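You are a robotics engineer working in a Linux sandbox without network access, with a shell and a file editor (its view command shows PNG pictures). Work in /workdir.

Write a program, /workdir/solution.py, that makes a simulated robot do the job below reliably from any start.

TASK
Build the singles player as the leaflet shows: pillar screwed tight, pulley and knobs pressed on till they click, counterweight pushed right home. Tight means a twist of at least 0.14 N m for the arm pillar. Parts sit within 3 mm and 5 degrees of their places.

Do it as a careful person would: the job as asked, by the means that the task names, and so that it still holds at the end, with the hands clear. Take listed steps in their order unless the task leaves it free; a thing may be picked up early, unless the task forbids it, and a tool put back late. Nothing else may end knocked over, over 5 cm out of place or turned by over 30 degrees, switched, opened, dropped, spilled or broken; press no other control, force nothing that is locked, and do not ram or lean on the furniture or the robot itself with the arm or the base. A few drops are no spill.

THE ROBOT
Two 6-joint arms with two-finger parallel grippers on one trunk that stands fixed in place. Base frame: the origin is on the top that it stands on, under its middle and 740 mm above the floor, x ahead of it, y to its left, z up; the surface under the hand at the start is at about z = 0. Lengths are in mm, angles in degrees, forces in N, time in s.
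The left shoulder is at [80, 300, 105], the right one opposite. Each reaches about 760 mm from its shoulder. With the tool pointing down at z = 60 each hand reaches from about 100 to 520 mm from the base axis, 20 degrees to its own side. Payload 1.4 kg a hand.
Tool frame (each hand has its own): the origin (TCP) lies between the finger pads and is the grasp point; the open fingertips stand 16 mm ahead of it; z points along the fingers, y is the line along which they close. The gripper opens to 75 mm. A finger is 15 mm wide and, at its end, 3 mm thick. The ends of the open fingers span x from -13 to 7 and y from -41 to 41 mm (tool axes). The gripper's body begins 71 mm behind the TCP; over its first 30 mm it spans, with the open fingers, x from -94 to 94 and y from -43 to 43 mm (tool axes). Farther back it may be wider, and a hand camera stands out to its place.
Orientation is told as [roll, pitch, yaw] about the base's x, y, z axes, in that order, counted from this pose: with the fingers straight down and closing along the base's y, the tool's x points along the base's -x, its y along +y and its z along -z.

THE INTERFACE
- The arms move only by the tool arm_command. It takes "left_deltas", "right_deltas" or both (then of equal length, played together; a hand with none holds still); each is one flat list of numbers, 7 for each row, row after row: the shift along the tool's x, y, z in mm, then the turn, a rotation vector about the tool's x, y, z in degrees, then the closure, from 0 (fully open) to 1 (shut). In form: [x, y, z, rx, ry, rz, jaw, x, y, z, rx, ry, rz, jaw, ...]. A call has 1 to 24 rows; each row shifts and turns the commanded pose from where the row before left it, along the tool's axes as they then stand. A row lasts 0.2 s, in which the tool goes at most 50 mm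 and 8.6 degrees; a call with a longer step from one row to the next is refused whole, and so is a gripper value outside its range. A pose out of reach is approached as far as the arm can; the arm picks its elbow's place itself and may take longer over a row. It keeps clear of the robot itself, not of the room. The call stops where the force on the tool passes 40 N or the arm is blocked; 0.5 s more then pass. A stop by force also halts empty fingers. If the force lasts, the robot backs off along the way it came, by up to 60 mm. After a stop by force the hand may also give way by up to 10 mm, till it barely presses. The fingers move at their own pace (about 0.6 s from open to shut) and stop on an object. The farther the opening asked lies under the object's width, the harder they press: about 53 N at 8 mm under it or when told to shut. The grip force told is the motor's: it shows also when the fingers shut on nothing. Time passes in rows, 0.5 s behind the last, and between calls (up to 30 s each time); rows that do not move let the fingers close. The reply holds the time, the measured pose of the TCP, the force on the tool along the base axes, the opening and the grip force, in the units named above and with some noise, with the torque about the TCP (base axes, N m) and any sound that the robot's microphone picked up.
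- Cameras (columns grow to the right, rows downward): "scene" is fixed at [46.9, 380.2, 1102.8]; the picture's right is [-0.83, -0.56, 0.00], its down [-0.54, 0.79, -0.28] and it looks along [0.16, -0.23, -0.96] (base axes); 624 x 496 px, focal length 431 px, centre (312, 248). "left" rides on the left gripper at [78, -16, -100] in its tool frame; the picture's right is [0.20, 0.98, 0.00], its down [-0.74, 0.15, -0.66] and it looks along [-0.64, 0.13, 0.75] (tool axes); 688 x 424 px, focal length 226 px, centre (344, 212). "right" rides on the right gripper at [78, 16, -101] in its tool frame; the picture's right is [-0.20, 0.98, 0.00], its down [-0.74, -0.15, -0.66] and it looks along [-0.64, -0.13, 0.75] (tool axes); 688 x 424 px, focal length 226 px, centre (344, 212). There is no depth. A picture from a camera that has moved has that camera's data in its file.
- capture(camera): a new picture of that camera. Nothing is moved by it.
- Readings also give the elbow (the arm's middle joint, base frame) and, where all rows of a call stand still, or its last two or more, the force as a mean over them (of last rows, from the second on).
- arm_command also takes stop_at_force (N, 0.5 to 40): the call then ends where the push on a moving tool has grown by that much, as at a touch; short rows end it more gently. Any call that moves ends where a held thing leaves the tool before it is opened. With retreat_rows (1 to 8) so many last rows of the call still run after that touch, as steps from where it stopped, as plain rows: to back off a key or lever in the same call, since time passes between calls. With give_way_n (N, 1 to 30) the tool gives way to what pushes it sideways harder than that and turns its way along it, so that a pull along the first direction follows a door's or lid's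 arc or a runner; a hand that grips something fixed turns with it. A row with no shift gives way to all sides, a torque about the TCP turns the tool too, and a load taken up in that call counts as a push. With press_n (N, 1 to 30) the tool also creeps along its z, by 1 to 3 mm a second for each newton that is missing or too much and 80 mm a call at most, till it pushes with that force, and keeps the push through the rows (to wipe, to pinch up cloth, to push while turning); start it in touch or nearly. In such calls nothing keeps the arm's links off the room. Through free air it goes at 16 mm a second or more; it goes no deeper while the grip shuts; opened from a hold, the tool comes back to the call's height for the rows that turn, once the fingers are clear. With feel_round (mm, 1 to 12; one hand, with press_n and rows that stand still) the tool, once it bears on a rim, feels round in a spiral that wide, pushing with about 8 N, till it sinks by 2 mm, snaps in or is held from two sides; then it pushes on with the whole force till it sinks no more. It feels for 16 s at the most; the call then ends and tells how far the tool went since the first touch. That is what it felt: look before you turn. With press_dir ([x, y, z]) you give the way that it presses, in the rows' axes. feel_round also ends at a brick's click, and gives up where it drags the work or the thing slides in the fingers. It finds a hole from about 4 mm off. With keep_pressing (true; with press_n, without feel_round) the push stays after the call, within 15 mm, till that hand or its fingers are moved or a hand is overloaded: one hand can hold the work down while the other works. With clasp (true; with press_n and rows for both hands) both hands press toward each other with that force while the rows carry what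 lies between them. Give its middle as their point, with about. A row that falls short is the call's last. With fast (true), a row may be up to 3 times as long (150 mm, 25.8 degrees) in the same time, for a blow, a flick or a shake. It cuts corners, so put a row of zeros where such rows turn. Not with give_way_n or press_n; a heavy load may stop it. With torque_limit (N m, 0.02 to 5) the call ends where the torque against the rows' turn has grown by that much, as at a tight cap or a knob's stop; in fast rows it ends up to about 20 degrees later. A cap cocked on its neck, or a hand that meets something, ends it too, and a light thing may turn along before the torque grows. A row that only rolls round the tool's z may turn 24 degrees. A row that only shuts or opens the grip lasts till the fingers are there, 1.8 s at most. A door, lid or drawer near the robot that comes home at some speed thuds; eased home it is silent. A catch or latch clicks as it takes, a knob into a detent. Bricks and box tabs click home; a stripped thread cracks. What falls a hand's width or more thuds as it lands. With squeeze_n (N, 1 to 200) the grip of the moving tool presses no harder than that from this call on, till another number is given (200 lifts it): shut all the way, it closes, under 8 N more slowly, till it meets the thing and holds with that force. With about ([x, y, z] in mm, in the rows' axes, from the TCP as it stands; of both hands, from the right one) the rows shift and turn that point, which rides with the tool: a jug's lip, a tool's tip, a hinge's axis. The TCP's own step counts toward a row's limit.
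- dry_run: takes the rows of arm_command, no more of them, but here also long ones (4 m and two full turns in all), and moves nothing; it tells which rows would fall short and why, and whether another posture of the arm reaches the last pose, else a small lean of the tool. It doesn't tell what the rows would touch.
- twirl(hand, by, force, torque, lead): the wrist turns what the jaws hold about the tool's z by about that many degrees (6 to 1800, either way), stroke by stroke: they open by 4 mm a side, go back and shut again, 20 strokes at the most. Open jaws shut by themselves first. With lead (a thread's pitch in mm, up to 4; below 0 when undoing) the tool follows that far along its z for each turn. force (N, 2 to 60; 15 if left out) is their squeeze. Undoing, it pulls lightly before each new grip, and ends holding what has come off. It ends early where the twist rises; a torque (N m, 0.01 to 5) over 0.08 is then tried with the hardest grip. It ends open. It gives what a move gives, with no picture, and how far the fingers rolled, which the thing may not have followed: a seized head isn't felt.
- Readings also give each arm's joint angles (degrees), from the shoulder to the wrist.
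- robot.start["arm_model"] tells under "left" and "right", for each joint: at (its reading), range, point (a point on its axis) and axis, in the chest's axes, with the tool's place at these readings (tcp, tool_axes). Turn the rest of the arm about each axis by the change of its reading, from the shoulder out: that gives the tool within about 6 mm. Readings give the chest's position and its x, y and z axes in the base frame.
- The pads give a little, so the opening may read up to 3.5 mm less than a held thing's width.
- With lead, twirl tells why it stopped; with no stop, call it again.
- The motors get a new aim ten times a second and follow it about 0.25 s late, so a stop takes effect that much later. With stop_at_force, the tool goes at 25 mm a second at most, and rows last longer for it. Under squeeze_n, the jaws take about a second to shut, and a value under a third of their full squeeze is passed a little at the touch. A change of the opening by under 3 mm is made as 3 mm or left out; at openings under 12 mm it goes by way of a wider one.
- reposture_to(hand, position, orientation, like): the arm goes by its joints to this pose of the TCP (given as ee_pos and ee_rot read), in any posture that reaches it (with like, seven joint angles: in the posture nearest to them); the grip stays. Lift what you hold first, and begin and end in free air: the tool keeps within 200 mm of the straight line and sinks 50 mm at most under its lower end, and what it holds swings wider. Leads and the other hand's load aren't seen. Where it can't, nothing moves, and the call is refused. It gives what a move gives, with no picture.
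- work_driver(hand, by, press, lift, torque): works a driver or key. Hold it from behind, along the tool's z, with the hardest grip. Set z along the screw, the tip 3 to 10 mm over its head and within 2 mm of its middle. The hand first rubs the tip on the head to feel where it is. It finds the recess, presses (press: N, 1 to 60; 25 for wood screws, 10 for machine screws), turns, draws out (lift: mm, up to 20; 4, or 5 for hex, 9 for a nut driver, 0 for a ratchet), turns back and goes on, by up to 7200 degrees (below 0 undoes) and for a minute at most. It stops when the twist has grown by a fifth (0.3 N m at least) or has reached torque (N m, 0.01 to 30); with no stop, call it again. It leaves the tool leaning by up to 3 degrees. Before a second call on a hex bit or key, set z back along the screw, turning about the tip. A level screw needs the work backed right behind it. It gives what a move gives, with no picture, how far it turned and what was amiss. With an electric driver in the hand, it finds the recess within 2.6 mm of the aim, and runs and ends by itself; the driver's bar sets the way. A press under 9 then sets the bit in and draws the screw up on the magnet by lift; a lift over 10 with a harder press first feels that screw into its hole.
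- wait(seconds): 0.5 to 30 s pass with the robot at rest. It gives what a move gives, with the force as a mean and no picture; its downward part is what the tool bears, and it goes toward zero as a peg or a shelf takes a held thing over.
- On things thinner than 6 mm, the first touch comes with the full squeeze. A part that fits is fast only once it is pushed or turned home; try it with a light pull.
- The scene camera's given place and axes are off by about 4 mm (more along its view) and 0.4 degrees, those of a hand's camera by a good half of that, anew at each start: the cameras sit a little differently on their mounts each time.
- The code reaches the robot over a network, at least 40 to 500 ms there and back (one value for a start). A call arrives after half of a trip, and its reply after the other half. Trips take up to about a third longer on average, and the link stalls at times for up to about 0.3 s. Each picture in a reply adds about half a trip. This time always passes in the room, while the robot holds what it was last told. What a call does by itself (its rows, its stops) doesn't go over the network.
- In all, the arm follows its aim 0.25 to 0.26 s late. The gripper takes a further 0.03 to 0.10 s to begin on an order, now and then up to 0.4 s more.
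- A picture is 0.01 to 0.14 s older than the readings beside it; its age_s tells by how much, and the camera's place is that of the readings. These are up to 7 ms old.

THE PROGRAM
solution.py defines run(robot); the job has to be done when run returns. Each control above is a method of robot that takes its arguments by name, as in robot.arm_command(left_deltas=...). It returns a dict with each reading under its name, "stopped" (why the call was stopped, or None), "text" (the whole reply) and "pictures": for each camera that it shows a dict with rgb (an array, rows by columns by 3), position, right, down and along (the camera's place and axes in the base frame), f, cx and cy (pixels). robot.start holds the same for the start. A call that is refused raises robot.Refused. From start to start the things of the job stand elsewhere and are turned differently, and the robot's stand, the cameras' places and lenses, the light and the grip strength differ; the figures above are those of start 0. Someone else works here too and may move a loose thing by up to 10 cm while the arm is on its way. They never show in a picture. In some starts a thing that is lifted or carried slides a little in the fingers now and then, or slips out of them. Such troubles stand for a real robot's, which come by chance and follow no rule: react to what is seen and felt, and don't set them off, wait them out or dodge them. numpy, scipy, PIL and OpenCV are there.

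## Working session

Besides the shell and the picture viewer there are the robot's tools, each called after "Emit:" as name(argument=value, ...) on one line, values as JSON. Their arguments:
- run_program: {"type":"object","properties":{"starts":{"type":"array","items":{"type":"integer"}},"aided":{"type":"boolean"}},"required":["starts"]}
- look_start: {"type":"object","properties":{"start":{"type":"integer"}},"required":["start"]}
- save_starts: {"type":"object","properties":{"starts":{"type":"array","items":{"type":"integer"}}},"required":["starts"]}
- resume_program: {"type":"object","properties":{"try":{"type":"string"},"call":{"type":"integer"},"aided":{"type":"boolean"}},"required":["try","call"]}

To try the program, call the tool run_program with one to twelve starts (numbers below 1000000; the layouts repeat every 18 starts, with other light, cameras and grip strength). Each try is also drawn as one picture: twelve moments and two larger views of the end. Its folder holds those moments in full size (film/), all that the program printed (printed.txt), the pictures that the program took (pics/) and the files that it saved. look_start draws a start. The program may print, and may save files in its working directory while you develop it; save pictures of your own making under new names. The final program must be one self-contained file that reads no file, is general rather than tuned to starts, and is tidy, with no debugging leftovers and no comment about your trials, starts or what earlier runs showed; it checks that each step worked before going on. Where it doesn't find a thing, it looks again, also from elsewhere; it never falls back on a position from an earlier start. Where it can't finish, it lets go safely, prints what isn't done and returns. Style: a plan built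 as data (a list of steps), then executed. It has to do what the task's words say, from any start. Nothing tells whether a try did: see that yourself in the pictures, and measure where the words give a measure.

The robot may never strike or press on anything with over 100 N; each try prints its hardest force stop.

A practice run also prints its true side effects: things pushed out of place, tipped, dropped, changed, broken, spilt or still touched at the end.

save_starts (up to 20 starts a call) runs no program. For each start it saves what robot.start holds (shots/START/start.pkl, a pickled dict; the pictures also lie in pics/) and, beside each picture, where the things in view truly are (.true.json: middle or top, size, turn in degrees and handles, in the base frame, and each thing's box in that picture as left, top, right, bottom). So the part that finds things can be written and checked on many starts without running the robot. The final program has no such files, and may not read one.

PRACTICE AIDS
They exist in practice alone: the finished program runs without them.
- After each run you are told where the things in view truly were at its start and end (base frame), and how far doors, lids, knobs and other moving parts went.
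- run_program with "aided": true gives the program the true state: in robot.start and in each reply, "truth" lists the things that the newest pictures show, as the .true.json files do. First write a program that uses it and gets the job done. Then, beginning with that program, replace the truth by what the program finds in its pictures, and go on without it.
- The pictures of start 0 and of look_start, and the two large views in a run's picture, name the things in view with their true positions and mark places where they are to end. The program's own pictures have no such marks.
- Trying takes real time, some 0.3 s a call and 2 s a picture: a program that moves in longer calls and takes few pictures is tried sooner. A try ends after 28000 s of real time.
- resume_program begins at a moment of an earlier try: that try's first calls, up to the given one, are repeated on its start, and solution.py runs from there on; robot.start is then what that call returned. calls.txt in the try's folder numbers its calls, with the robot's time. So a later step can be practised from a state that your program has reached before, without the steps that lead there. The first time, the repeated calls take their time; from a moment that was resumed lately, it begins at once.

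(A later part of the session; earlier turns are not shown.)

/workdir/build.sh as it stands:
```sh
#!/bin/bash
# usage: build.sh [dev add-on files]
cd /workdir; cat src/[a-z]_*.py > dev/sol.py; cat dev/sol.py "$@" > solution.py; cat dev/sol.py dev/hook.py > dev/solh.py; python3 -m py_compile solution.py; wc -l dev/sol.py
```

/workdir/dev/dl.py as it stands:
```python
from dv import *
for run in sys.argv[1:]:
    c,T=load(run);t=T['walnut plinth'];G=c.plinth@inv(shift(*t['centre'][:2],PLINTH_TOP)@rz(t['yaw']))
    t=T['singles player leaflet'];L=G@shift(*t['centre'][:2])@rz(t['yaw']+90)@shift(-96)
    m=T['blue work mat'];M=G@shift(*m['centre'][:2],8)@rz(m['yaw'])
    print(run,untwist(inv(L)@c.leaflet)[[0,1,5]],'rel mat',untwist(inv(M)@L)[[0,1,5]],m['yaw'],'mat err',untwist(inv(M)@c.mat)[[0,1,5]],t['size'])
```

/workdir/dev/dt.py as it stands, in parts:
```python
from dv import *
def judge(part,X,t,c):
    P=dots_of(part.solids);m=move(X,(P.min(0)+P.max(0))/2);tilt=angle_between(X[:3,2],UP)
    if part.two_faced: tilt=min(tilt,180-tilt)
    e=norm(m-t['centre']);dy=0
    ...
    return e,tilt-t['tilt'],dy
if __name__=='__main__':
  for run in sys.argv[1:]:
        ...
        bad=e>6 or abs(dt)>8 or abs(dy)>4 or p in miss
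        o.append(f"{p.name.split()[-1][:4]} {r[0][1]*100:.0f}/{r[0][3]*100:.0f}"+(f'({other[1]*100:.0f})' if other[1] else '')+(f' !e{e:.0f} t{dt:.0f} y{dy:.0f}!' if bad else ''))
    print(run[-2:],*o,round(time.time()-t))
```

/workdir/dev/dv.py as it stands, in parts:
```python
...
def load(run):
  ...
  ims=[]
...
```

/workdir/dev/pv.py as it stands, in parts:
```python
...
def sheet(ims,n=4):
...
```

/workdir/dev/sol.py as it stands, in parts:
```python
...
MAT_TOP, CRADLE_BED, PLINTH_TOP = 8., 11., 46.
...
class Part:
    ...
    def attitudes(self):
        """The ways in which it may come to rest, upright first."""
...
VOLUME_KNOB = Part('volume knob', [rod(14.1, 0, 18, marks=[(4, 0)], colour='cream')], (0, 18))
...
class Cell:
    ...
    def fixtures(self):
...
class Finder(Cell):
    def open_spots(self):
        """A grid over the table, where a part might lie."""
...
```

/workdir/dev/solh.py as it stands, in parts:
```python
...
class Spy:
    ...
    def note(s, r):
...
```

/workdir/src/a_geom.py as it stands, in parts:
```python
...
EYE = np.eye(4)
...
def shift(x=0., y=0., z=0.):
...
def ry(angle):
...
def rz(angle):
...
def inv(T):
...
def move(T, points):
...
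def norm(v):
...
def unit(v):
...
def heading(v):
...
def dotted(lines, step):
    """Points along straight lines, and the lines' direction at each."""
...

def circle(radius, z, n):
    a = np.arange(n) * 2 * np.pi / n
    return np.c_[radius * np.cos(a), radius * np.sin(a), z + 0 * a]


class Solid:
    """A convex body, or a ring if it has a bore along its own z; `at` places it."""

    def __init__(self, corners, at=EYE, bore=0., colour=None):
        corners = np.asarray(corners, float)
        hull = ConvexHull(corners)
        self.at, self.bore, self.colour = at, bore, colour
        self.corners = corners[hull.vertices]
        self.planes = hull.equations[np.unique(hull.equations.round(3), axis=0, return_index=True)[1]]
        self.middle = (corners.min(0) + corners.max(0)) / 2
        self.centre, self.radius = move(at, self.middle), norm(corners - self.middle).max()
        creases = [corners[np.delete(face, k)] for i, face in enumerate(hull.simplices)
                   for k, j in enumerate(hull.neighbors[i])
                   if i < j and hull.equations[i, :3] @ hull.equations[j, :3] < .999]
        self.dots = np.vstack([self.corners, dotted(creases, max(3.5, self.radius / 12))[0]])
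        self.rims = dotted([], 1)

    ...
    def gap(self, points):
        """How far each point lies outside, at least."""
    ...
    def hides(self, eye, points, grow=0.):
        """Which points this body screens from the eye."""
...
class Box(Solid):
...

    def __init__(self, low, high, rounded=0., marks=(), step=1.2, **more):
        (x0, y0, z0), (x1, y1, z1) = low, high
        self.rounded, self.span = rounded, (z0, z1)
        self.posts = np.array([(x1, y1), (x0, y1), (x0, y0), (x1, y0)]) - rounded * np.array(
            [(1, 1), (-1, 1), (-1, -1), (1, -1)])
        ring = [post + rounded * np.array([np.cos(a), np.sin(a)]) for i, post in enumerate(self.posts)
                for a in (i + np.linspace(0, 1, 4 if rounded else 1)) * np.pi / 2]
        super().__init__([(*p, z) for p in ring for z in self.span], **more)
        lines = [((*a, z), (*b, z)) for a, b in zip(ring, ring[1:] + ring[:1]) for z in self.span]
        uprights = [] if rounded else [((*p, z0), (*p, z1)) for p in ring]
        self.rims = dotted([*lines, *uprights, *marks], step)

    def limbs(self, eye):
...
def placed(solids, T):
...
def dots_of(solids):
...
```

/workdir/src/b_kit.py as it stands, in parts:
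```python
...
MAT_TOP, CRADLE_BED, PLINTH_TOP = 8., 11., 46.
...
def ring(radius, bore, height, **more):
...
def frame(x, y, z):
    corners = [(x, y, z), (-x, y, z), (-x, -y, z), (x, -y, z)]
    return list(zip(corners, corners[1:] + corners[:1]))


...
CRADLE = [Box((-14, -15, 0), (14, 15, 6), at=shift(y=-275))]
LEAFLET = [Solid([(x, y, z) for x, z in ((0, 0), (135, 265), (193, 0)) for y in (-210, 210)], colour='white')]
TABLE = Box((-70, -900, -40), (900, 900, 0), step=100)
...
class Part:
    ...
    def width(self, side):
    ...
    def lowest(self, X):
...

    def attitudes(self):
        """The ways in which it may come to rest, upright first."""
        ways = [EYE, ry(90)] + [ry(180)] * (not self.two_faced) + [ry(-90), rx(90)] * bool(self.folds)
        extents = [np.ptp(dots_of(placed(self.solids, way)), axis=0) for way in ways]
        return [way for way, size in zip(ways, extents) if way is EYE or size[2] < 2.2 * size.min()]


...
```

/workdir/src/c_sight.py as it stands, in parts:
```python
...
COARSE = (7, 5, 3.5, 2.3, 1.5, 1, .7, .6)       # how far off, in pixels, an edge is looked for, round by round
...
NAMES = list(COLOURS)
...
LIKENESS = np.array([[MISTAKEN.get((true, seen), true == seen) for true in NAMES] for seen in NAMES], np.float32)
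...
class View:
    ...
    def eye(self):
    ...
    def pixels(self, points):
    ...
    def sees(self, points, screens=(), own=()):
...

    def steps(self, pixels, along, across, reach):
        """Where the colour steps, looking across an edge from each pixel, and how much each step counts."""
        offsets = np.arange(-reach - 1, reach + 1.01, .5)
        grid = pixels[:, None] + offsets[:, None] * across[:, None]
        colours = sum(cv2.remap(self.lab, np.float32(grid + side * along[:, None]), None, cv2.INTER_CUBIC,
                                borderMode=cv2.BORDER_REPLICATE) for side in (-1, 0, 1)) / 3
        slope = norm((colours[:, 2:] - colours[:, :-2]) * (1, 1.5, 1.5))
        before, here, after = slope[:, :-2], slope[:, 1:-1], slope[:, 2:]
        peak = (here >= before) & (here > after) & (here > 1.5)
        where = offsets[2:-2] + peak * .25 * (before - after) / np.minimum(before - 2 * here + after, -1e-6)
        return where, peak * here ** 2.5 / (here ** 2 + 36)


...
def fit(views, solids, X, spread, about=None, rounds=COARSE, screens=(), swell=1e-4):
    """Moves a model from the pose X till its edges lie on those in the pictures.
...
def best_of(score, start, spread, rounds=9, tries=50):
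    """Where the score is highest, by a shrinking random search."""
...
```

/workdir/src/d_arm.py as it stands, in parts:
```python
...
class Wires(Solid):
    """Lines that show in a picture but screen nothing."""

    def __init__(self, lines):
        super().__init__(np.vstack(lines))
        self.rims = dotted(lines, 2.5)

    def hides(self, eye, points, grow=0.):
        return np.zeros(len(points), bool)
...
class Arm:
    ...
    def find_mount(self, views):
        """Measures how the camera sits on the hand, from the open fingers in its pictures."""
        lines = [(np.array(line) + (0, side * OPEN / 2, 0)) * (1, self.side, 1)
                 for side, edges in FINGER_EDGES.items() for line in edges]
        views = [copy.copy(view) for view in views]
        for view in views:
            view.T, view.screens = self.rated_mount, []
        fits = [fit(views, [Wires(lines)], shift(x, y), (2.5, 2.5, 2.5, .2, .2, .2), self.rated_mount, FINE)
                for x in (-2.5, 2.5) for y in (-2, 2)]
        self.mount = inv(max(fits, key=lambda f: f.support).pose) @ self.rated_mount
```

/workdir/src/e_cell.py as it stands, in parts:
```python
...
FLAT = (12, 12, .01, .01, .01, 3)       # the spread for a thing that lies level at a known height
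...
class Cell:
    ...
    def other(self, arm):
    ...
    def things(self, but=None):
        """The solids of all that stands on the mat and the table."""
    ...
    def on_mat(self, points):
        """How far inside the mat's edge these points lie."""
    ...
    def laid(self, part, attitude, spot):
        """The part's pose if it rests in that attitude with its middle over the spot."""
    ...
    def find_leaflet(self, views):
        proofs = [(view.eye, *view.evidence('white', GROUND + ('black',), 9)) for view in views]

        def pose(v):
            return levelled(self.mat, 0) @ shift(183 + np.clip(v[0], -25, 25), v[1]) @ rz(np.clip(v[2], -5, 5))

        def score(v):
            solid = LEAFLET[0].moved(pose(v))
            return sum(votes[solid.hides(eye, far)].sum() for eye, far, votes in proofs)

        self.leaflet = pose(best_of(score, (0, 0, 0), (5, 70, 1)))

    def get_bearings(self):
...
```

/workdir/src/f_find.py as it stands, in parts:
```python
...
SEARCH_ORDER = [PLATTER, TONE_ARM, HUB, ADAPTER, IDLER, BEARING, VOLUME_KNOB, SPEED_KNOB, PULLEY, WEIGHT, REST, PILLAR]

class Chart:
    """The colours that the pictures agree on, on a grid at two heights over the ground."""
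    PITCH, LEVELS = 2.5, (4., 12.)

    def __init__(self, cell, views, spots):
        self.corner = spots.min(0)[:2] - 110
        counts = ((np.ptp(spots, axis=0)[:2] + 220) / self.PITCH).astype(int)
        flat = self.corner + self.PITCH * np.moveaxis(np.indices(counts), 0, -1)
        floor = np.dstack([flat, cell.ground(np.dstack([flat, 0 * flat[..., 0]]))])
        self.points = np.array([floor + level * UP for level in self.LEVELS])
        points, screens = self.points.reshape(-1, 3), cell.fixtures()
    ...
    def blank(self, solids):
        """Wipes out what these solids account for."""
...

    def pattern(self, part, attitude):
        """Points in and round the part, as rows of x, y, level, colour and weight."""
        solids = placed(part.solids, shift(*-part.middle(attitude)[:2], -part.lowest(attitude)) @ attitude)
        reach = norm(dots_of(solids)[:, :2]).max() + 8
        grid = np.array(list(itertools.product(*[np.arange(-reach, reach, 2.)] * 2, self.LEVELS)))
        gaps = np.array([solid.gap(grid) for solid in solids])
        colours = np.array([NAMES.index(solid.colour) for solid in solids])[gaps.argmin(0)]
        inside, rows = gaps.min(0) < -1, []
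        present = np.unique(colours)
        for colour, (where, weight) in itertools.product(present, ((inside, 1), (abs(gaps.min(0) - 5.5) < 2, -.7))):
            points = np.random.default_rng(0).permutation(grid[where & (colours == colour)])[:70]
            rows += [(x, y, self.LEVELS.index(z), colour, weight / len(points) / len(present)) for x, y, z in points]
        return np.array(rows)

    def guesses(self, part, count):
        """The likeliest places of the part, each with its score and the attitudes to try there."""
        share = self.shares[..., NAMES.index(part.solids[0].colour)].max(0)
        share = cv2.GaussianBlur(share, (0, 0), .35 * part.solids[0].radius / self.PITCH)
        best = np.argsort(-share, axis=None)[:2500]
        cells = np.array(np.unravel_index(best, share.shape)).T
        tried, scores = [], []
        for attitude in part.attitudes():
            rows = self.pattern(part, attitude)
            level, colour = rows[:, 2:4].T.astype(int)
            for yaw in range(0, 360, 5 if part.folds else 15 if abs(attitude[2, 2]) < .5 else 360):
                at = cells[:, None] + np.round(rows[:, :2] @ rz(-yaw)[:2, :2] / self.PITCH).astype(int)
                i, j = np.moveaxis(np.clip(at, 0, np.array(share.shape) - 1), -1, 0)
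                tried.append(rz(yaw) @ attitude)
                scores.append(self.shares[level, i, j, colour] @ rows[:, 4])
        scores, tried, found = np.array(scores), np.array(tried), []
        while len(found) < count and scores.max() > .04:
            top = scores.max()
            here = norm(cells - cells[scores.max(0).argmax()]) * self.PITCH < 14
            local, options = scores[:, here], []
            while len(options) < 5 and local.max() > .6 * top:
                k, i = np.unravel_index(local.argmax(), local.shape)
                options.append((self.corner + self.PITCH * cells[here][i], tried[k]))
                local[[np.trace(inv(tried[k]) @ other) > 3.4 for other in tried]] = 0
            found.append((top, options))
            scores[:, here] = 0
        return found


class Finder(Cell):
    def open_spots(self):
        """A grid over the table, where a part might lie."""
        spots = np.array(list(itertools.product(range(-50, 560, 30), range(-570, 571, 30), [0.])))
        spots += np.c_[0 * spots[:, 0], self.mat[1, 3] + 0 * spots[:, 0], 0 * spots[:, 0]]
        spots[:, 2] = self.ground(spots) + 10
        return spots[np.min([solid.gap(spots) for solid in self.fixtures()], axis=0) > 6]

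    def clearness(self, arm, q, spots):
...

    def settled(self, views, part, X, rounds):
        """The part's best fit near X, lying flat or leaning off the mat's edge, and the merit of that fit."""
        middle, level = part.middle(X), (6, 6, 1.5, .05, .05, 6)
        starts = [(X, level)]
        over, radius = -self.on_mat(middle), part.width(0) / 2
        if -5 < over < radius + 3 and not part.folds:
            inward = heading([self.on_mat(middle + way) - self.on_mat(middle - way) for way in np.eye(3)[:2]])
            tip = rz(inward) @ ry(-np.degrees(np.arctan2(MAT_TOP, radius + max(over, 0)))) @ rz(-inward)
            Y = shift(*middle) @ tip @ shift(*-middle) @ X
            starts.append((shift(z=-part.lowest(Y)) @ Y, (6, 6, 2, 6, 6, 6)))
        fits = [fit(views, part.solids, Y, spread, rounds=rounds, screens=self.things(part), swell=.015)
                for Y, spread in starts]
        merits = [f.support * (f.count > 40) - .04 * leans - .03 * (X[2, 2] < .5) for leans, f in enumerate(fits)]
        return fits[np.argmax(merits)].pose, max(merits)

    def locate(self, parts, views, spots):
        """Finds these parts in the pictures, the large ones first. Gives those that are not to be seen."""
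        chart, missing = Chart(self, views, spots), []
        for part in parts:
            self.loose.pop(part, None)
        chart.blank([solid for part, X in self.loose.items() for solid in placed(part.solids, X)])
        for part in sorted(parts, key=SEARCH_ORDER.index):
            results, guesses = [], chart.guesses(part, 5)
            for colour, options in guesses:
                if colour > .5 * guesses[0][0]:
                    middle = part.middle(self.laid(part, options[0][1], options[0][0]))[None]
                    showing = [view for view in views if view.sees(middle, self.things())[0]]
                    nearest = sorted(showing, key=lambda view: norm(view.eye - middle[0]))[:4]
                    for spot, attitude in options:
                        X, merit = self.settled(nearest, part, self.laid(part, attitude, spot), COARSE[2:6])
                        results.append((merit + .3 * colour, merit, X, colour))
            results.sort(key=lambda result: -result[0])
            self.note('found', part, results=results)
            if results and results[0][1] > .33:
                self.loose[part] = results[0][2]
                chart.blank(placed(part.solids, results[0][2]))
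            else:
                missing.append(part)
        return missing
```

View /workdir/dev/v.png

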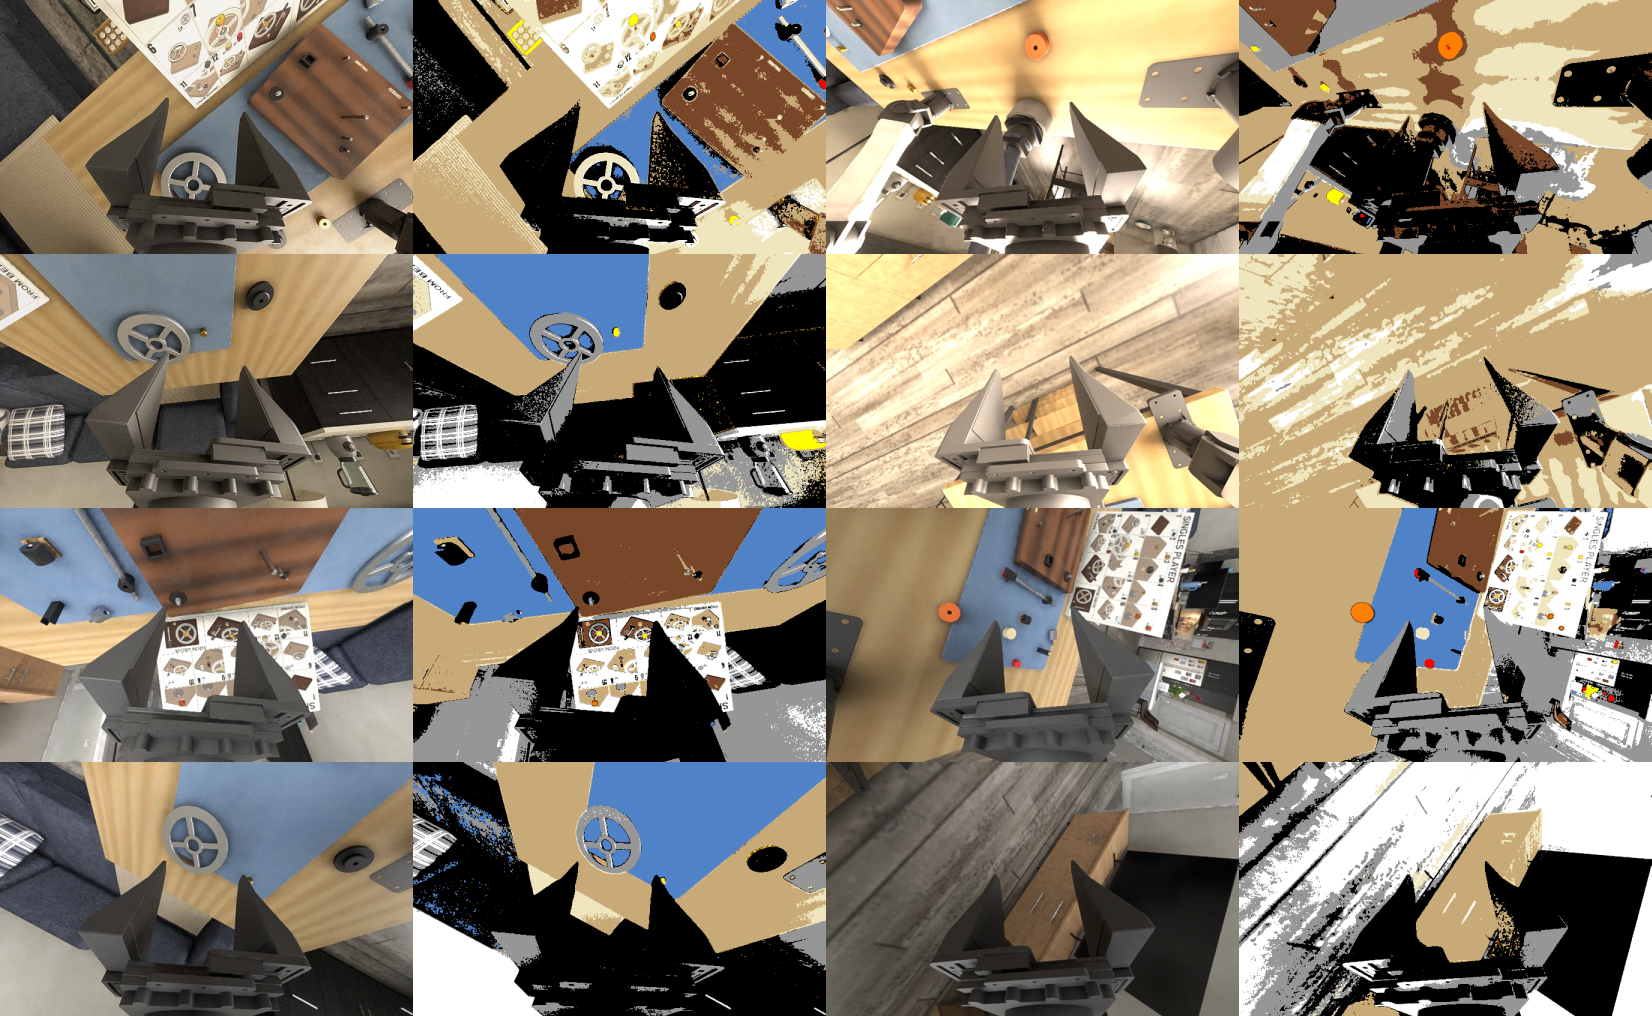

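```bash
cd /workdir && python3 - <<'E'
s=open('src/a_geom.py').read()
s=s.replace('''    """A convex body, or a ring if it has a bore along its own z; `at` places it."""

    def __init__(self, corners, at=EYE, bore=0., colour=None):''','''    """A convex body, or a ring if it has a bore along its own z; `at` places it, and `lines` show on it."""

    def __init__(self, corners, at=EYE, bore=0., colour=None, lines=(), step=1.2):''')
s=s.replace("self.rims = dotted([], 1)","self.rims = dotted(lines, step)")
s=s.replace("def __init__(self, low, high, rounded=0., marks=(), step=1.2, **more):","def __init__(self, low, high, rounded=0., marks=(), **more):")
s=s.replace("""        super().__init__([(*p, z) for p in ring for z in self.span], **more)
        lines = [((*a, z), (*b, z)) for a, b in zip(ring, ring[1:] + ring[:1]) for z in self.span]
        uprights = [] if rounded else [((*p, z0), (*p, z1)) for p in ring]
        self.rims = dotted([*lines, *uprights, *marks], step)
""","""        lines = [line for z in self.span for line in loop([(*p, z) for p in ring])]
        uprights = [] if rounded else [((*p, z0), (*p, z1)) for p in ring]
        super().__init__([(*p, z) for p in ring for z in self.span], lines=[*lines, *uprights, *marks], **more)
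""")
s=s.replace("""def circle(radius, z, n):""","""def loop(corners):
    return list(zip(corners, corners[1:] + corners[:1]))


def circle(radius, z, n):""")
open('src/a_geom.py','w').write(s)
s=open('src/b_kit.py').read()
s=s.replace("""    corners = [(x, y, z), (-x, y, z), (-x, -y, z), (x, -y, z)]
    return list(zip(corners, corners[1:] + corners[:1]))
""","""    return loop([(x, y, z), (-x, y, z), (-x, -y, z), (x, -y, z)])
""")
s=s.replace("""LEAFLET = [Solid([(x, y, z) for x, z in ((0, 0), (135, 265), (193, 0)) for y in (-210, 210)], colour='white')]""",
"""LEAFLET = [Solid([(x, y, z) for x, z in ((0, 0), (135, 265), (193, 0)) for y in (-210, 210)], colour='white',
                 lines=loop([(0, -210, 0), (0, 210, 0), (135, 210, 265), (135, -210, 265)]), step=6)]""")
open('src/b_kit.py','w').write(s)
s=open('src/d_arm.py').read()
s=s.replace('''    def __init__(self, lines):
        super().__init__(np.vstack(lines))
        self.rims = dotted(lines, 2.5)

''','')
s=s.replace("fits = [fit(views, [Wires(lines)], shift(x, y)","wires = [Wires(np.vstack(lines), lines=lines, step=2.5)]\n        fits = [fit(views, wires, shift(x, y)")
open('src/d_arm.py','w').write(s)
s=open('src/c_sight.py').read()
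s=s.replace('''    def steps(self, pixels, along, across, reach):''','''    def contrast(self, solids, screens):
        """How much more the solids' colours show inside their outline than round it; None if they are out of sight."""
        dots = dots_of(solids)
        corners = self.pixels(dots)
        low, high = np.clip([corners.min(0) - 9, corners.max(0) + 9], 0, self.size - 1).astype(int)
        stride = int(np.sqrt(np.prod(high - low)) / 45) + 1
        v, u = np.mgrid[low[1]:high[1]:stride, low[0]:high[0]:stride].reshape(2, -1)
        rays, likeness = unit(self.rays(np.c_[u, v])), LIKENESS[self.names[v, u]]
        near, far = self.eye + rays * norm(dots.mean(0) - self.eye), self.eye + 3000 * rays
        inside, close, around = (np.array([solid.hides(self.eye, far, grow) for solid in solids]) for grow in (-1, 2, 7))
        own = np.array([likeness[:, NAMES.index(solid.colour)] for solid in solids])
        shown = inside.any(0) & self.sees(near, screens)
        beside = around.any(0) & ~close.any(0) & self.sees(near)
        if shown.sum() < max(8, .3 * inside.any(0).sum()) or beside.sum() < 8:
            return None
        return (own * inside).max(0)[shown].mean() - (own * around).max(0)[beside].mean()

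    def steps(self, pixels, along, across, reach):''')
open('src/c_sight.py','w').write(s)
s=open('src/e_cell.py').read()
s=s.replace("""        self.leaflet = pose(best_of(score, (0, 0, 0), (5, 70, 1)))
""","""        self.leaflet = fit(views, LEAFLET, pose(best_of(score, (0, 0, 0), (5, 70, 1))), FLAT).pose
""")
open('src/e_cell.py','w').write(s)
E
./build.sh; sed -i 's/^    c,T=load(run);t=T/    c,T=load(run);c.find_leaflet(c.views[:18]);t=T/' dev/dl.py;  python3 dev/dl.py 015_start{18,19,21,22,23,24,25,26} 016_start{18,20,23,25} | cut -c1-40
```

```text
1681 dev/sol.py
015_start18 [ 2.73 -1.07  0.25] rel mat 
015_start19 [14.08 -0.39  1.31] rel mat 
015_start21 [ 8.14 -2.18  1.72] rel mat 
015_start22 [ 5.4  -0.38 -0.22] rel mat 
015_start23 [6.01 1.23 0.67] rel mat [-3
015_start24 [ 8.51  2.92 -1.7 ] rel mat 
015_start25 [2.71 0.36 0.15] rel mat [ 5
015_start26 [ 6.62 -0.58 -0.86] rel mat 
016_start18 [5.09 0.45 0.4 ] rel mat [-1
016_start20 [2.65 0.35 0.04] rel mat [-1
016_start23 [ 3.93  0.87 -0.07] rel mat 
016_start25 [ 1.82 -1.51  0.38] rel mat 
```

```bash
cd /workdir && cat > dev/dm.py <<'E'
from dv import *
ims=[]
for run in sys.argv[1:]:
    c,T=load(run);t=T['walnut plinth'];G=c.plinth@inv(shift(*t['centre'][:2],PLINTH_TOP)@rz(t['yaw']))
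    t=T['singles player leaflet'];L=G@shift(*t['centre'][:2])@rz(t['yaw']+90)@shift(-96)
    vs=sorted(c.views,key=lambda v:-v.sees(move(L,LEAFLET[0].rims[0])).sum())[:2]
    for v in vs:
        im=cv2.resize(v.rgb[...,::-1],None,fx=1.3,fy=1.3);P=move(L,LEAFLET[0].rims[0]);P=P[v.sees(P)]
        for x,y in (v.pixels(P)+.5)*1.3-.5: cv2.circle(im,(int(round(x)),int(round(y))),1,(0,255,0),-1)
        ims.append(im)
sheet(ims,2)
E
python3 dev/dm.py 015_start19 015_start24
```

```text
(no output)
```

View /workdir/dev/v.png

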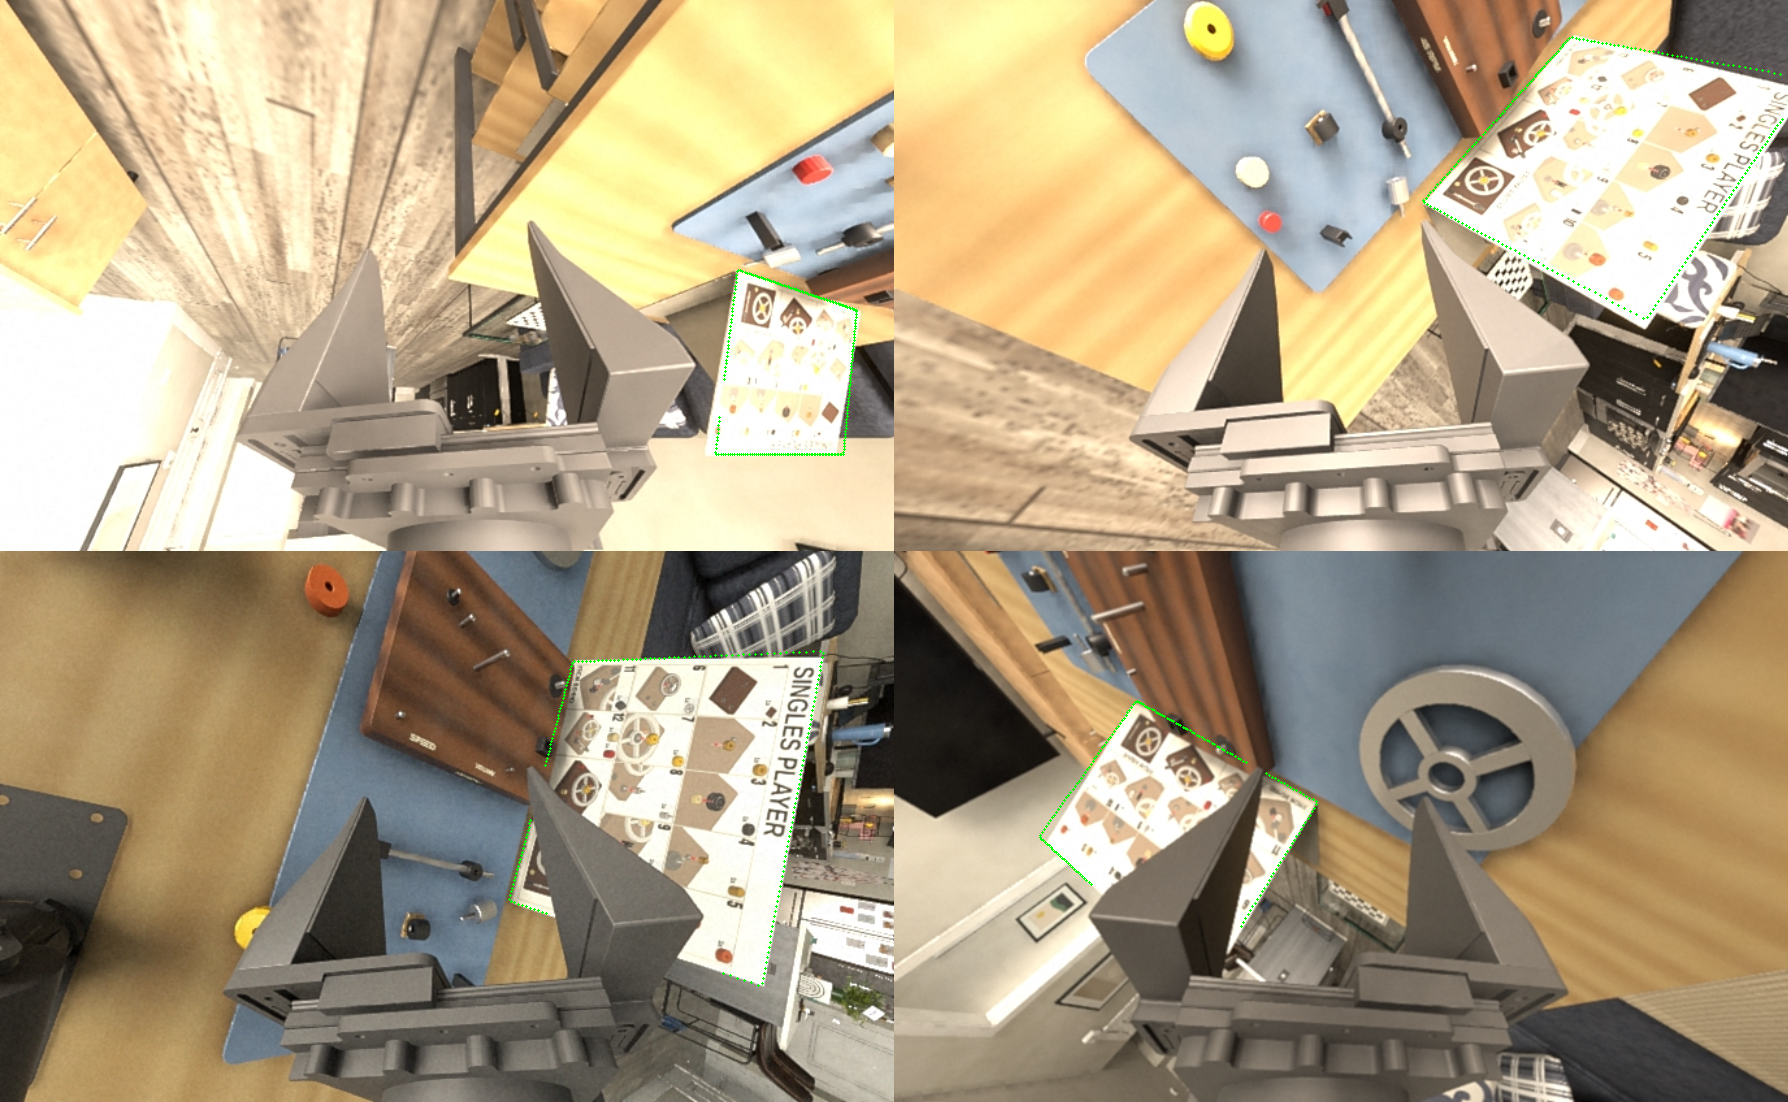

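```bash
cd /workdir && python3 - <<'E'
s=open('src/e_cell.py').read()
s=s.replace("""        self.leaflet = fit(views, LEAFLET, pose(best_of(score, (0, 0, 0), (5, 70, 1))), FLAT).pose
""","""        self.leaflet = pose(best_of(score, (0, 0, 0), (5, 70, 1))) @ shift(-6)     # rather too near than too far
""")
open('src/e_cell.py','w').write(s)
s=open('src/b_kit.py').read()
s=s.replace(""", colour='white',
                 lines=loop([(0, -210, 0), (0, 210, 0), (135, 210, 265), (135, -210, 265)]), step=6)]""",", colour='white')]")
open('src/b_kit.py','w').write(s)
s=open('src/f_find.py').read()
s=s.replace("""        share = cv2.GaussianBlur(share, (0, 0), .35 * part.solids[0].radius / self.PITCH)
        best = np.argsort(-share, axis=None)[:2500]
""","""        blur = .35 * part.solids[0].radius / self.PITCH
        blob = cv2.GaussianBlur(share, (0, 0), blur) - .8 * cv2.GaussianBlur(share, (0, 0), 3 * blur)
        best = np.argsort(-blob, axis=None)[:1500]
""")
a=s.index("    def settled(self")
s=s[:a]+'''    def settled(self, views, part, X, rounds):
        """The part's best fit near X, lying flat or leaning off the mat's edge, and the merit of that fit."""
        middle, screens = part.middle(X), self.things(part)
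        starts = [(X, (6, 6, 1.5, .05, .05, 6))]
        over, radius = -self.on_mat(middle), part.width(0) / 2
        if -5 < over < radius + 3 and not part.folds:
            inward = heading([self.on_mat(middle + way) - self.on_mat(middle - way) for way in np.eye(3)[:2]])
            tip = rz(inward) @ ry(-np.degrees(np.arctan2(MAT_TOP, radius + max(over, 0)))) @ rz(-inward)
            Y = shift(*middle) @ tip @ shift(*-middle) @ X
            starts.append((shift(z=-part.lowest(Y)) @ Y, (6, 6, 2, 6, 6, 6)))
        fits = [fit(views, part.solids, Y, spread, rounds=rounds, screens=screens, swell=.015) for Y, spread in starts]
        seen = fits[np.argmax([f.support - .04 * leans for leans, f in enumerate(fits)])]
        contrasts = [view.contrast(placed(part.solids, seen.pose), screens) for view in views]
        contrasts = [value for value in contrasts if value is not None]
        if seen.count < 40 or not contrasts:
            return Find(0., seen.pose)
        return Find(.65 * seen.support + .35 * np.mean(contrasts) - .04 * (X[2, 2] < .5), seen.pose)

    def locate(self, parts, views, spots):
        """Finds these parts in the pictures, the large ones first. Gives those that are not to be seen."""
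        chart, missing = Chart(self, views, spots), []
        for part in parts:
            self.loose.pop(part, None)
        chart.blank([solid for part, X in self.loose.items() for solid in placed(part.solids, X)])
        for part in sorted(parts, key=SEARCH_ORDER.index):
            finds, guesses = [], chart.guesses(part, 7)
            for colour, options in guesses:
                if colour > .4 * guesses[0][0]:
                    middle = part.middle(self.laid(part, options[0][1], options[0][0]))[None]
                    showing = [view for view in views if view.sees(middle, self.things())[0]]
                    nearest = sorted(showing, key=lambda view: norm(view.eye - middle[0]))[:4]
                    finds += [self.settled(nearest, part, self.laid(part, attitude, spot), COARSE[2:6])
                              for spot, attitude in options]
            finds.sort(key=lambda find: -find.merit)
            self.note('found', part, results=finds)
            if finds and finds[0].merit > .33:
                self.loose[part] = finds[0].pose
                chart.blank(placed(part.solids, finds[0].pose))
            else:
                missing.append(part)
        return missing
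'''
s=s.replace("""

class Chart:""","""Find = namedtuple('Find', 'merit pose')


class Chart:""",1)
open('src/f_find.py','w').write(s)
s=open('dev/dt.py').read()
s=s.replace("r[0][2]","r[0].pose").replace("x[2]","x.pose").replace("""{r[0][1]*100:.0f}/{r[0][3]*100:.0f}"+(f'({other[1]*100:.0f})' if other[1] else '')""","""{r[0][0]*100:.0f}"+(f'({other[0]*100:.0f})' if other[0] else '')""").replace("c,T=load(run);","c,T=load(run);c.leaflet=c.leaflet@shift(-6);")
open('dev/dt.py','w').write(s)
E
./build.sh; cat > dev/dt.sh <<'E'
cd /workdir; (python3 dev/dt.py 015_start18 015_start19 015_start21 015_start22 > /tmp/a & python3 dev/dt.py 015_start23 015_start24 015_start25 015_start26 > /tmp/b; wait; cat /tmp/a /tmp/b)
E
bash dev/dt.sh
```

```text
1684 dev/sol.py
18 plat 26(23) !e70 t0 y-7! arm 83(57) hub 79(33) adap 83(57) whee 88(41) bear 81(47) knob 83(28) knob 92(29) pull 83 coun 77(54) rest 80(38) pill 44(42) !e636 t0 y0! 34
19 plat 39(36) !e64 t0 y12! arm 87(60) hub 85(54) adap 87(65) whee 83(40) bear 85(44) knob 29(27) !e309 t0 y0! knob 91(47) pull 86 coun 78(64) rest 86(71) pill 82(66) 35
21 plat 25(23) !e67 t0 y-14! arm 86(62) hub 80(40) adap 89(63) whee 90(49) bear 81(54) knob 81(22) knob 78 !e1 t90 y0! pull 78 coun 80(52) rest 82(55) pill 44(42) !e575 t-0 y0! 36
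22 plat 30(29) !e68 t0 y16! arm 81(59) hub 77(52) adap 89(60) whee 84(36) bear 89 knob 65(41) !e1 t90 y0! knob 92(25) pull 79 coun 75(55) rest 76(49) !e1 t0 y5! pill 50(47) !e656 t0 y0! 33
23 plat 28(24) !e66 t0 y-8! arm 82(58) hub 81(47) adap 89(57) whee 87(44) bear 87(40) knob 84(37) knob 76(39) !e3 t90 y0! pull 86 coun 78(61) rest 76(49) !e2 t0 y23! pill 46(43) !e625 t0 y0! 35
24 plat 22(22) !e62 t0 y12! arm 84(55) hub 76(40) adap 80(59) whee 89(30) bear 85(33) knob 86(41) knob 75(47) !e4 t90 y0! pull 84 coun 80(57) rest 81(63) pill 80(42) 36
25 plat 31(30) !e64 t0 y-13! arm 77(58) hub 80(40) adap 79(64) whee 88(38) bear 87(51) knob 83(29) knob 75(44) !e3 t90 y0! pull 88 coun 74(56) rest 80(47) pill 46(46) !e580 t-0 y0! 35
26 plat 26(26) !e70 t0 y9! arm 85(65) hub 85(52) adap 83(61) whee 84(55) bear 89(43) knob 66(46) !e5 t90 y0! knob 92(32) pull 86 coun 78(56) rest 76(46) pill 49(48) !e665 t-0 y0! 35
```

```bash
cd /workdir && python3 - <<'E'
s=open('src/f_find.py').read()
a=s.index("    def guesses(self");b=s.index("class Finder")
s=s[:a]+'''    def matches(self, part, attitude):
        """How well the part's pattern matches at the likeliest places: their spots, the turns tried, the scores."""
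        rows = self.pattern(part, attitude)
        level, colour = rows[:, 2:4].T.astype(int)
        yaws = range(0, 360, 5 if part.folds else 15 if abs(attitude[2, 2]) < .5 else 360)
        steps = np.array([np.round(rows[:, :2] @ rz(-yaw)[:2, :2] / self.PITCH).astype(int) for yaw in yaws])
        reach, blurred = abs(steps).max(), 0
        for k, c in set(zip(level, colour)):
            kernel, own = np.zeros((2 * reach + 1,) * 2, np.float32), (level == k) & (colour == c)
            np.add.at(kernel, tuple(np.moveaxis(steps[:, own] + reach, -1, 0)), rows[own, 4])
            blurred += cv2.filter2D(self.shares[k, ..., c], -1, kernel, borderType=cv2.BORDER_CONSTANT)
        cells = np.array(np.unravel_index(np.argsort(-blurred, axis=None)[:1200], blurred.shape)).T
        at = np.clip(cells[:, None] + steps[:, None], 0, np.array(blurred.shape) - 1)
        return self.corner + self.PITCH * cells, yaws, self.shares[level, at[..., 0], at[..., 1], colour] @ rows[:, 4]

    def guesses(self, part, count):
        """The likeliest places of the part, each as a list of the spots and attitudes to try there."""
        options = []
        for attitude in part.attitudes():
            spots, yaws, scores = self.matches(part, attitude)
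            for _ in range(count):
                i = scores.max(0).argmax()
                here = (norm(spots - spots[i]) < 16)[None]
                for _ in range(3):
                    k, i = np.unravel_index((scores * here).argmax(), scores.shape)
                    options.append(((scores * here).max(), spots[i], rz(yaws[k]) @ attitude))
                    scores[(abs((np.array(yaws) - yaws[k] + 180) % 360 - 180) < 40)[:, None] & here] = 0
                scores *= ~here
        options.sort(key=lambda option: -option[0])
        least, places = max(.04, .4 * options[0][0]), []
        while len(places) < count and options and options[0][0] > least:
            top, centre, _ = options[0]
            places.append([(spot, way) for score, spot, way in options if norm(spot - centre) < 16 and score > .7 * top])
            options = [option for option in options if norm(option[1] - centre) >= 16]
        return places


'''+s[b:]
s=s.replace("""            finds, guesses = [], chart.guesses(part, 7)
            for colour, options in guesses:
                if colour > .4 * guesses[0][0]:
                    middle = part.middle(self.laid(part, options[0][1], options[0][0]))[None]
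                    showing = [view for view in views if view.sees(middle, self.things())[0]]
                    nearest = sorted(showing, key=lambda view: norm(view.eye - middle[0]))[:4]
                    finds += [self.settled(nearest, part, self.laid(part, attitude, spot), COARSE[2:6])
                              for spot, attitude in options]
""","""            finds = []
            for place in chart.guesses(part, 8):
                poses = [self.laid(part, attitude, spot) for spot, attitude in place]
                middle = part.middle(poses[0])
                showing = [view for view in views if view.sees(middle[None], self.things())[0]]
                nearest = sorted(showing, key=lambda view: norm(view.eye - middle))[:4]
                finds += [self.settled(nearest, part, X, COARSE[2:6]) for X in poses]
                if max(find.merit for find in finds) > SURE:
                    break
""")
s=s.replace("Find = namedtuple('Find', 'merit pose')","Find = namedtuple('Find', 'merit pose')\nPLAUSIBLE, SURE = .5, .74      # merits of a find")
s=s.replace("finds[0].merit > .33","finds[0].merit > PLAUSIBLE")
open('src/f_find.py','w').write(s)
E
./build.sh; bash dev/dt.sh
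```

```text
1693 dev/sol.py
18 plat 76 arm 83 hub 79 adap 83 whee 88 bear 81 knob 85 knob 92 pull 83 coun 77 rest 78(32) pill 75(30) 21
19 plat 89 arm 87 hub 85 adap 87 whee 83(40) bear 85 knob 29(27) !e309 t0 y0! knob 91 pull 86 coun 78 rest 86(71) pill 82(65) 21
21 plat 80 arm 86 hub 80 adap 89 whee 90(49) bear 81 knob 81 knob 88 pull 78 coun 80 rest 82(56) pill 78(20) 18
22 plat 82 arm 81 hub 77 adap 88 whee 84(36) bear 89 knob 89 knob 92 pull 79 coun 75 rest 75(34) !e1 t0 y-9! pill 70(48) 18
23 plat 81 arm 82 hub 81 adap 89 whee 87 bear 87 knob 85 knob 87 pull 86 coun 78(59) rest 83(50) pill 73(39) 21
24 plat 80 arm 84 hub 76 adap 80(59) whee 89 bear 85 knob 86 knob 87 pull 84 coun 80 rest 81(63) pill 80 19
25 plat 85 arm 77(17) hub 80 adap 79(64) whee 88 bear 87 knob 83 knob 86 pull 88 coun 74(56) rest 80(47) pill 69(48) 20
26 plat 86 arm 85 hub 85 adap 83 whee 84 bear 89 knob 83 knob 92 pull 86 coun 78 rest 76(47) pill 78(34) !e6 t0 y0! 17
```

```bash
cd /workdir && python3 - <<'E'
s=open('src/f_find.py').read()
a=s.index("    def pattern(self");b=s.index("class Finder")
s=s[:a]+'''    def pattern(self, part, attitude):
        """Points in the part, which count for it, and points round it, which count against it."""
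        solids = placed(part.solids, shift(*-part.middle(attitude)[:2], -part.lowest(attitude)) @ attitude)
        reach = norm(dots_of(solids)[:, :2]).max() + 8
        grid = np.array(list(itertools.product(*[np.arange(-reach, reach, 2.)] * 2, self.LEVELS)))
        gaps = np.array([solid.gap(grid) for solid in solids])
        colours = np.array([NAMES.index(solid.colour) for solid in solids])[gaps.argmin(0)]
        zones, present, rows = ((gaps.min(0) < -1, 1), (abs(gaps.min(0) - 5.5) < 2, -.7)), np.unique(colours), []
        for colour, (where, weight) in itertools.product(present, zones):
            points = np.random.default_rng(0).permutation(grid[where & (colours == colour)])[:80]
            rows += [(x, y, self.LEVELS.index(z), colour, weight / len(points) / len(present)) for x, y, z in points]
        rows = np.array(rows)
        turns = [rz(yaw) for yaw in part.yaws(attitude, 5 if part.folds else 15)]
        steps = np.array([np.round(rows[:, :2] @ T[:2, :2].T / self.PITCH) for T in turns]).astype(int)
        return Pattern([T @ attitude for T in turns], steps, *rows[:, 2:4].T.astype(int), rows[:, 4])

    def rough_match(self, pattern):
        """How well the pattern matches at each cell, on average over its turns."""
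        reach, match = abs(pattern.steps).max(), 0
        for level, colour in set(zip(pattern.levels, pattern.colours)):
            own = (pattern.levels == level) & (pattern.colours == colour)
            kernel = np.zeros((2 * reach + 1,) * 2, np.float32)
            np.add.at(kernel, tuple(np.moveaxis(pattern.steps[:, own] + reach, -1, 0)), pattern.weights[own])
            match += cv2.filter2D(self.shares[level, ..., colour], -1, kernel, borderType=cv2.BORDER_CONSTANT)
        return match / len(pattern.ways)

    def best_turns(self, pattern, cells):
        """The turns of the pattern that match best at any of these cells, as (score, spot, attitude)."""
        at = np.clip(cells[:, None] + pattern.steps[:, None], 0, np.array(self.shares.shape[1:3]) - 1)
        scores = self.shares[pattern.levels, at[..., 0], at[..., 1], pattern.colours] @ pattern.weights
        best = scores.max(1)
        tops = [k for k in np.argsort(-best) if best[k] >= max(best[k - 1], best[(k + 1) % len(best)])][:3]
        return [(best[k], self.corner + self.PITCH * cells[scores[k].argmax()], pattern.ways[k]) for k in tops]

    def guesses(self, part):
        """The likeliest places of the part, each as a list of the spots and attitudes to try there."""
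        patterns = [self.pattern(part, attitude) for attitude in part.attitudes()]
        match = np.max([self.rough_match(pattern) for pattern in patterns], axis=0)
        peaks = np.argwhere((match == cv2.dilate(match, np.ones((11, 11)))) & (match > max(.02, .3 * match.max())))
        around, places = np.array(list(itertools.product(range(-3, 4), repeat=2))), []
        for peak in sorted(peaks, key=lambda peak: -match[tuple(peak)])[:30]:
            options = [option for pattern in patterns for option in self.best_turns(pattern, peak + around)]
            top = max(score for score, _, _ in options)
            places.append((top, [(spot, way) for score, spot, way in options if score > .7 * top]))
        return [options for top, options in sorted(places, key=lambda place: -place[0]) if top > .1]


'''+s[b:]
s=s.replace("chart.guesses(part, 8)","chart.guesses(part)")
s=s.replace("Find = namedtuple(","Pattern = namedtuple('Pattern', 'ways steps levels colours weights')\nFind = namedtuple(")
s=s.replace("(6, 6, 1.5, .05, .05, 6)","(6, 6, 1.5, .05, .05, 10)")
open('src/f_find.py','w').write(s)
s=open('src/b_kit.py').read()
s=s.replace('''    def attitudes(self):''','''    def yaws(self, attitude, step):
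        """The turns about the upright, so far apart, that make a difference to the part in that attitude."""
        if abs(attitude[2, 2]) < .5:
            return range(0, 180 if self.two_faced else 360, step)
        return range(0, 360 // self.folds if self.folds else 1, step)

    def attitudes(self):''')
open('src/b_kit.py','w').write(s)
E
./build.sh; bash dev/dt.sh
```

```text
1696 dev/sol.py
18 plat 76 arm 83 hub 79 adap 83 whee 88 bear 81 knob 85 knob 92 pull 83 coun 77 rest 80(32) pill 71(40) 18
19 plat 89 arm 87 hub 85 adap 87 whee 83 bear 85 knob 27(27) !e101 t0 y0! knob 91 pull 86 coun 78 rest 86(69) pill 82(38) 23
21 plat 80 arm 86 hub 80 adap 89 whee 90 bear 81 knob 81 knob 88 pull 78 coun 80 rest 82(56) pill 78(36) 14
22 plat 82 arm 81 hub 77 adap 88 whee 84 bear 89 knob 89 knob 92 pull 79 coun 76 rest 77(35) pill 70(48) 18
23 plat 81 arm 82 hub 81 adap 89 whee 87 bear 87 knob 88 knob 87 pull 86 coun 77(59) rest 76(52) !e2 t0 y22! pill 73(53) 19
24 plat 80 arm 84 hub 76 adap 80(59) whee 89 bear 85 knob 86 knob 87 pull 84 coun 81 rest 81(41) pill 80 14
25 plat 85 arm 77 hub 81 adap 79(64) whee 88 bear 87 knob 83 knob 86 pull 88 coun 74(54) rest 80(49) pill 69(45) 23
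26 plat 86 arm 85 hub 85 adap 83 whee 84 bear 89 knob 83 knob 92 pull 86 coun 78 rest 70(48) !e6 t0 y86! pill 78(34) !e6 t0 y0! 16
```

```bash
cd /workdir && cat > dev/du.py <<'E'
from dt import *
c,T=load('015_start19');part=VOLUME_KNOB;t=T['walnut plinth'];G=c.plinth@inv(shift(*t['centre'][:2],PLINTH_TOP)@rz(t['yaw']))
m=move(G,T[part.name]['centre'])
for v in c.views:
    if v.sees(m[None],c.fixtures())[0]:
        u=v.pixels(m[None])[0].round().astype(int);print(v.arm.name,round(norm(v.eye-m)),NAMES[v.names[u[1],u[0]]],v.rgb[u[1],u[0]])
ch=Chart(c,c.views,c.open_spots());i,j=((m[:2]-ch.corner)/2.5).round().astype(int)
print(ch.shares[:,i,j].round(2));pats=[ch.pattern(part,a) for a in part.attitudes()];M=np.max([ch.rough_match(p) for p in pats],axis=0);print(M[i-2:i+3,j-2:j+3],M.max())
print([g[0][0].round() for g in ch.guesses(part)])
E
python3 dev/du.py
```

```text
left 567 cream [181 162 118]
right 330 white [254 254 230]
right 353 white [255 255 224]
right 362 grey [254 253 251]
[[0.   0.   0.   0.59 0.89 0.05 0.   0.   0.   0.52]
 [0.   0.   0.   0.6  0.89 0.05 0.   0.   0.   0.52]]
[[0.18 0.2  0.23 0.23 0.26]
 [0.25 0.27 0.3  0.3  0.31]
 [0.29 0.32 0.35 0.36 0.35]
 [0.32 0.36 0.38 0.38 0.37]
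 [0.33 0.37 0.38 0.38 0.36]] 0.6417786
[array([ 278., -182.]), array([ 505., -325.]), array([ 400., -325.]), array([ 572., -325.]), array([ 100., -185.]), array([ 512., -172.]), array([ 452., -182.]), array([  62., -182.]), array([ 450., -262.]), array([ 638., -325.]), array([ 452., -230.]), array([ 512., -235.]), array([ -40., -265.]), array([548., 378.]), array([ 562., -200.]), array([ 610., -150.]), array([548., 398.]), array([ 162., -157.]), array([ 555., -300.]), array([548., 475.]), array([ 608., -180.]), array([ 158., -187.]), array([ 108., -105.]), array([ 410., -182.]), array([ 565., -160.]), array([ 102., -157.]), array([ 655., -192.]), array([ 648., -222.]), array([ 652., -157.]), array([ 642., -290.])]
```

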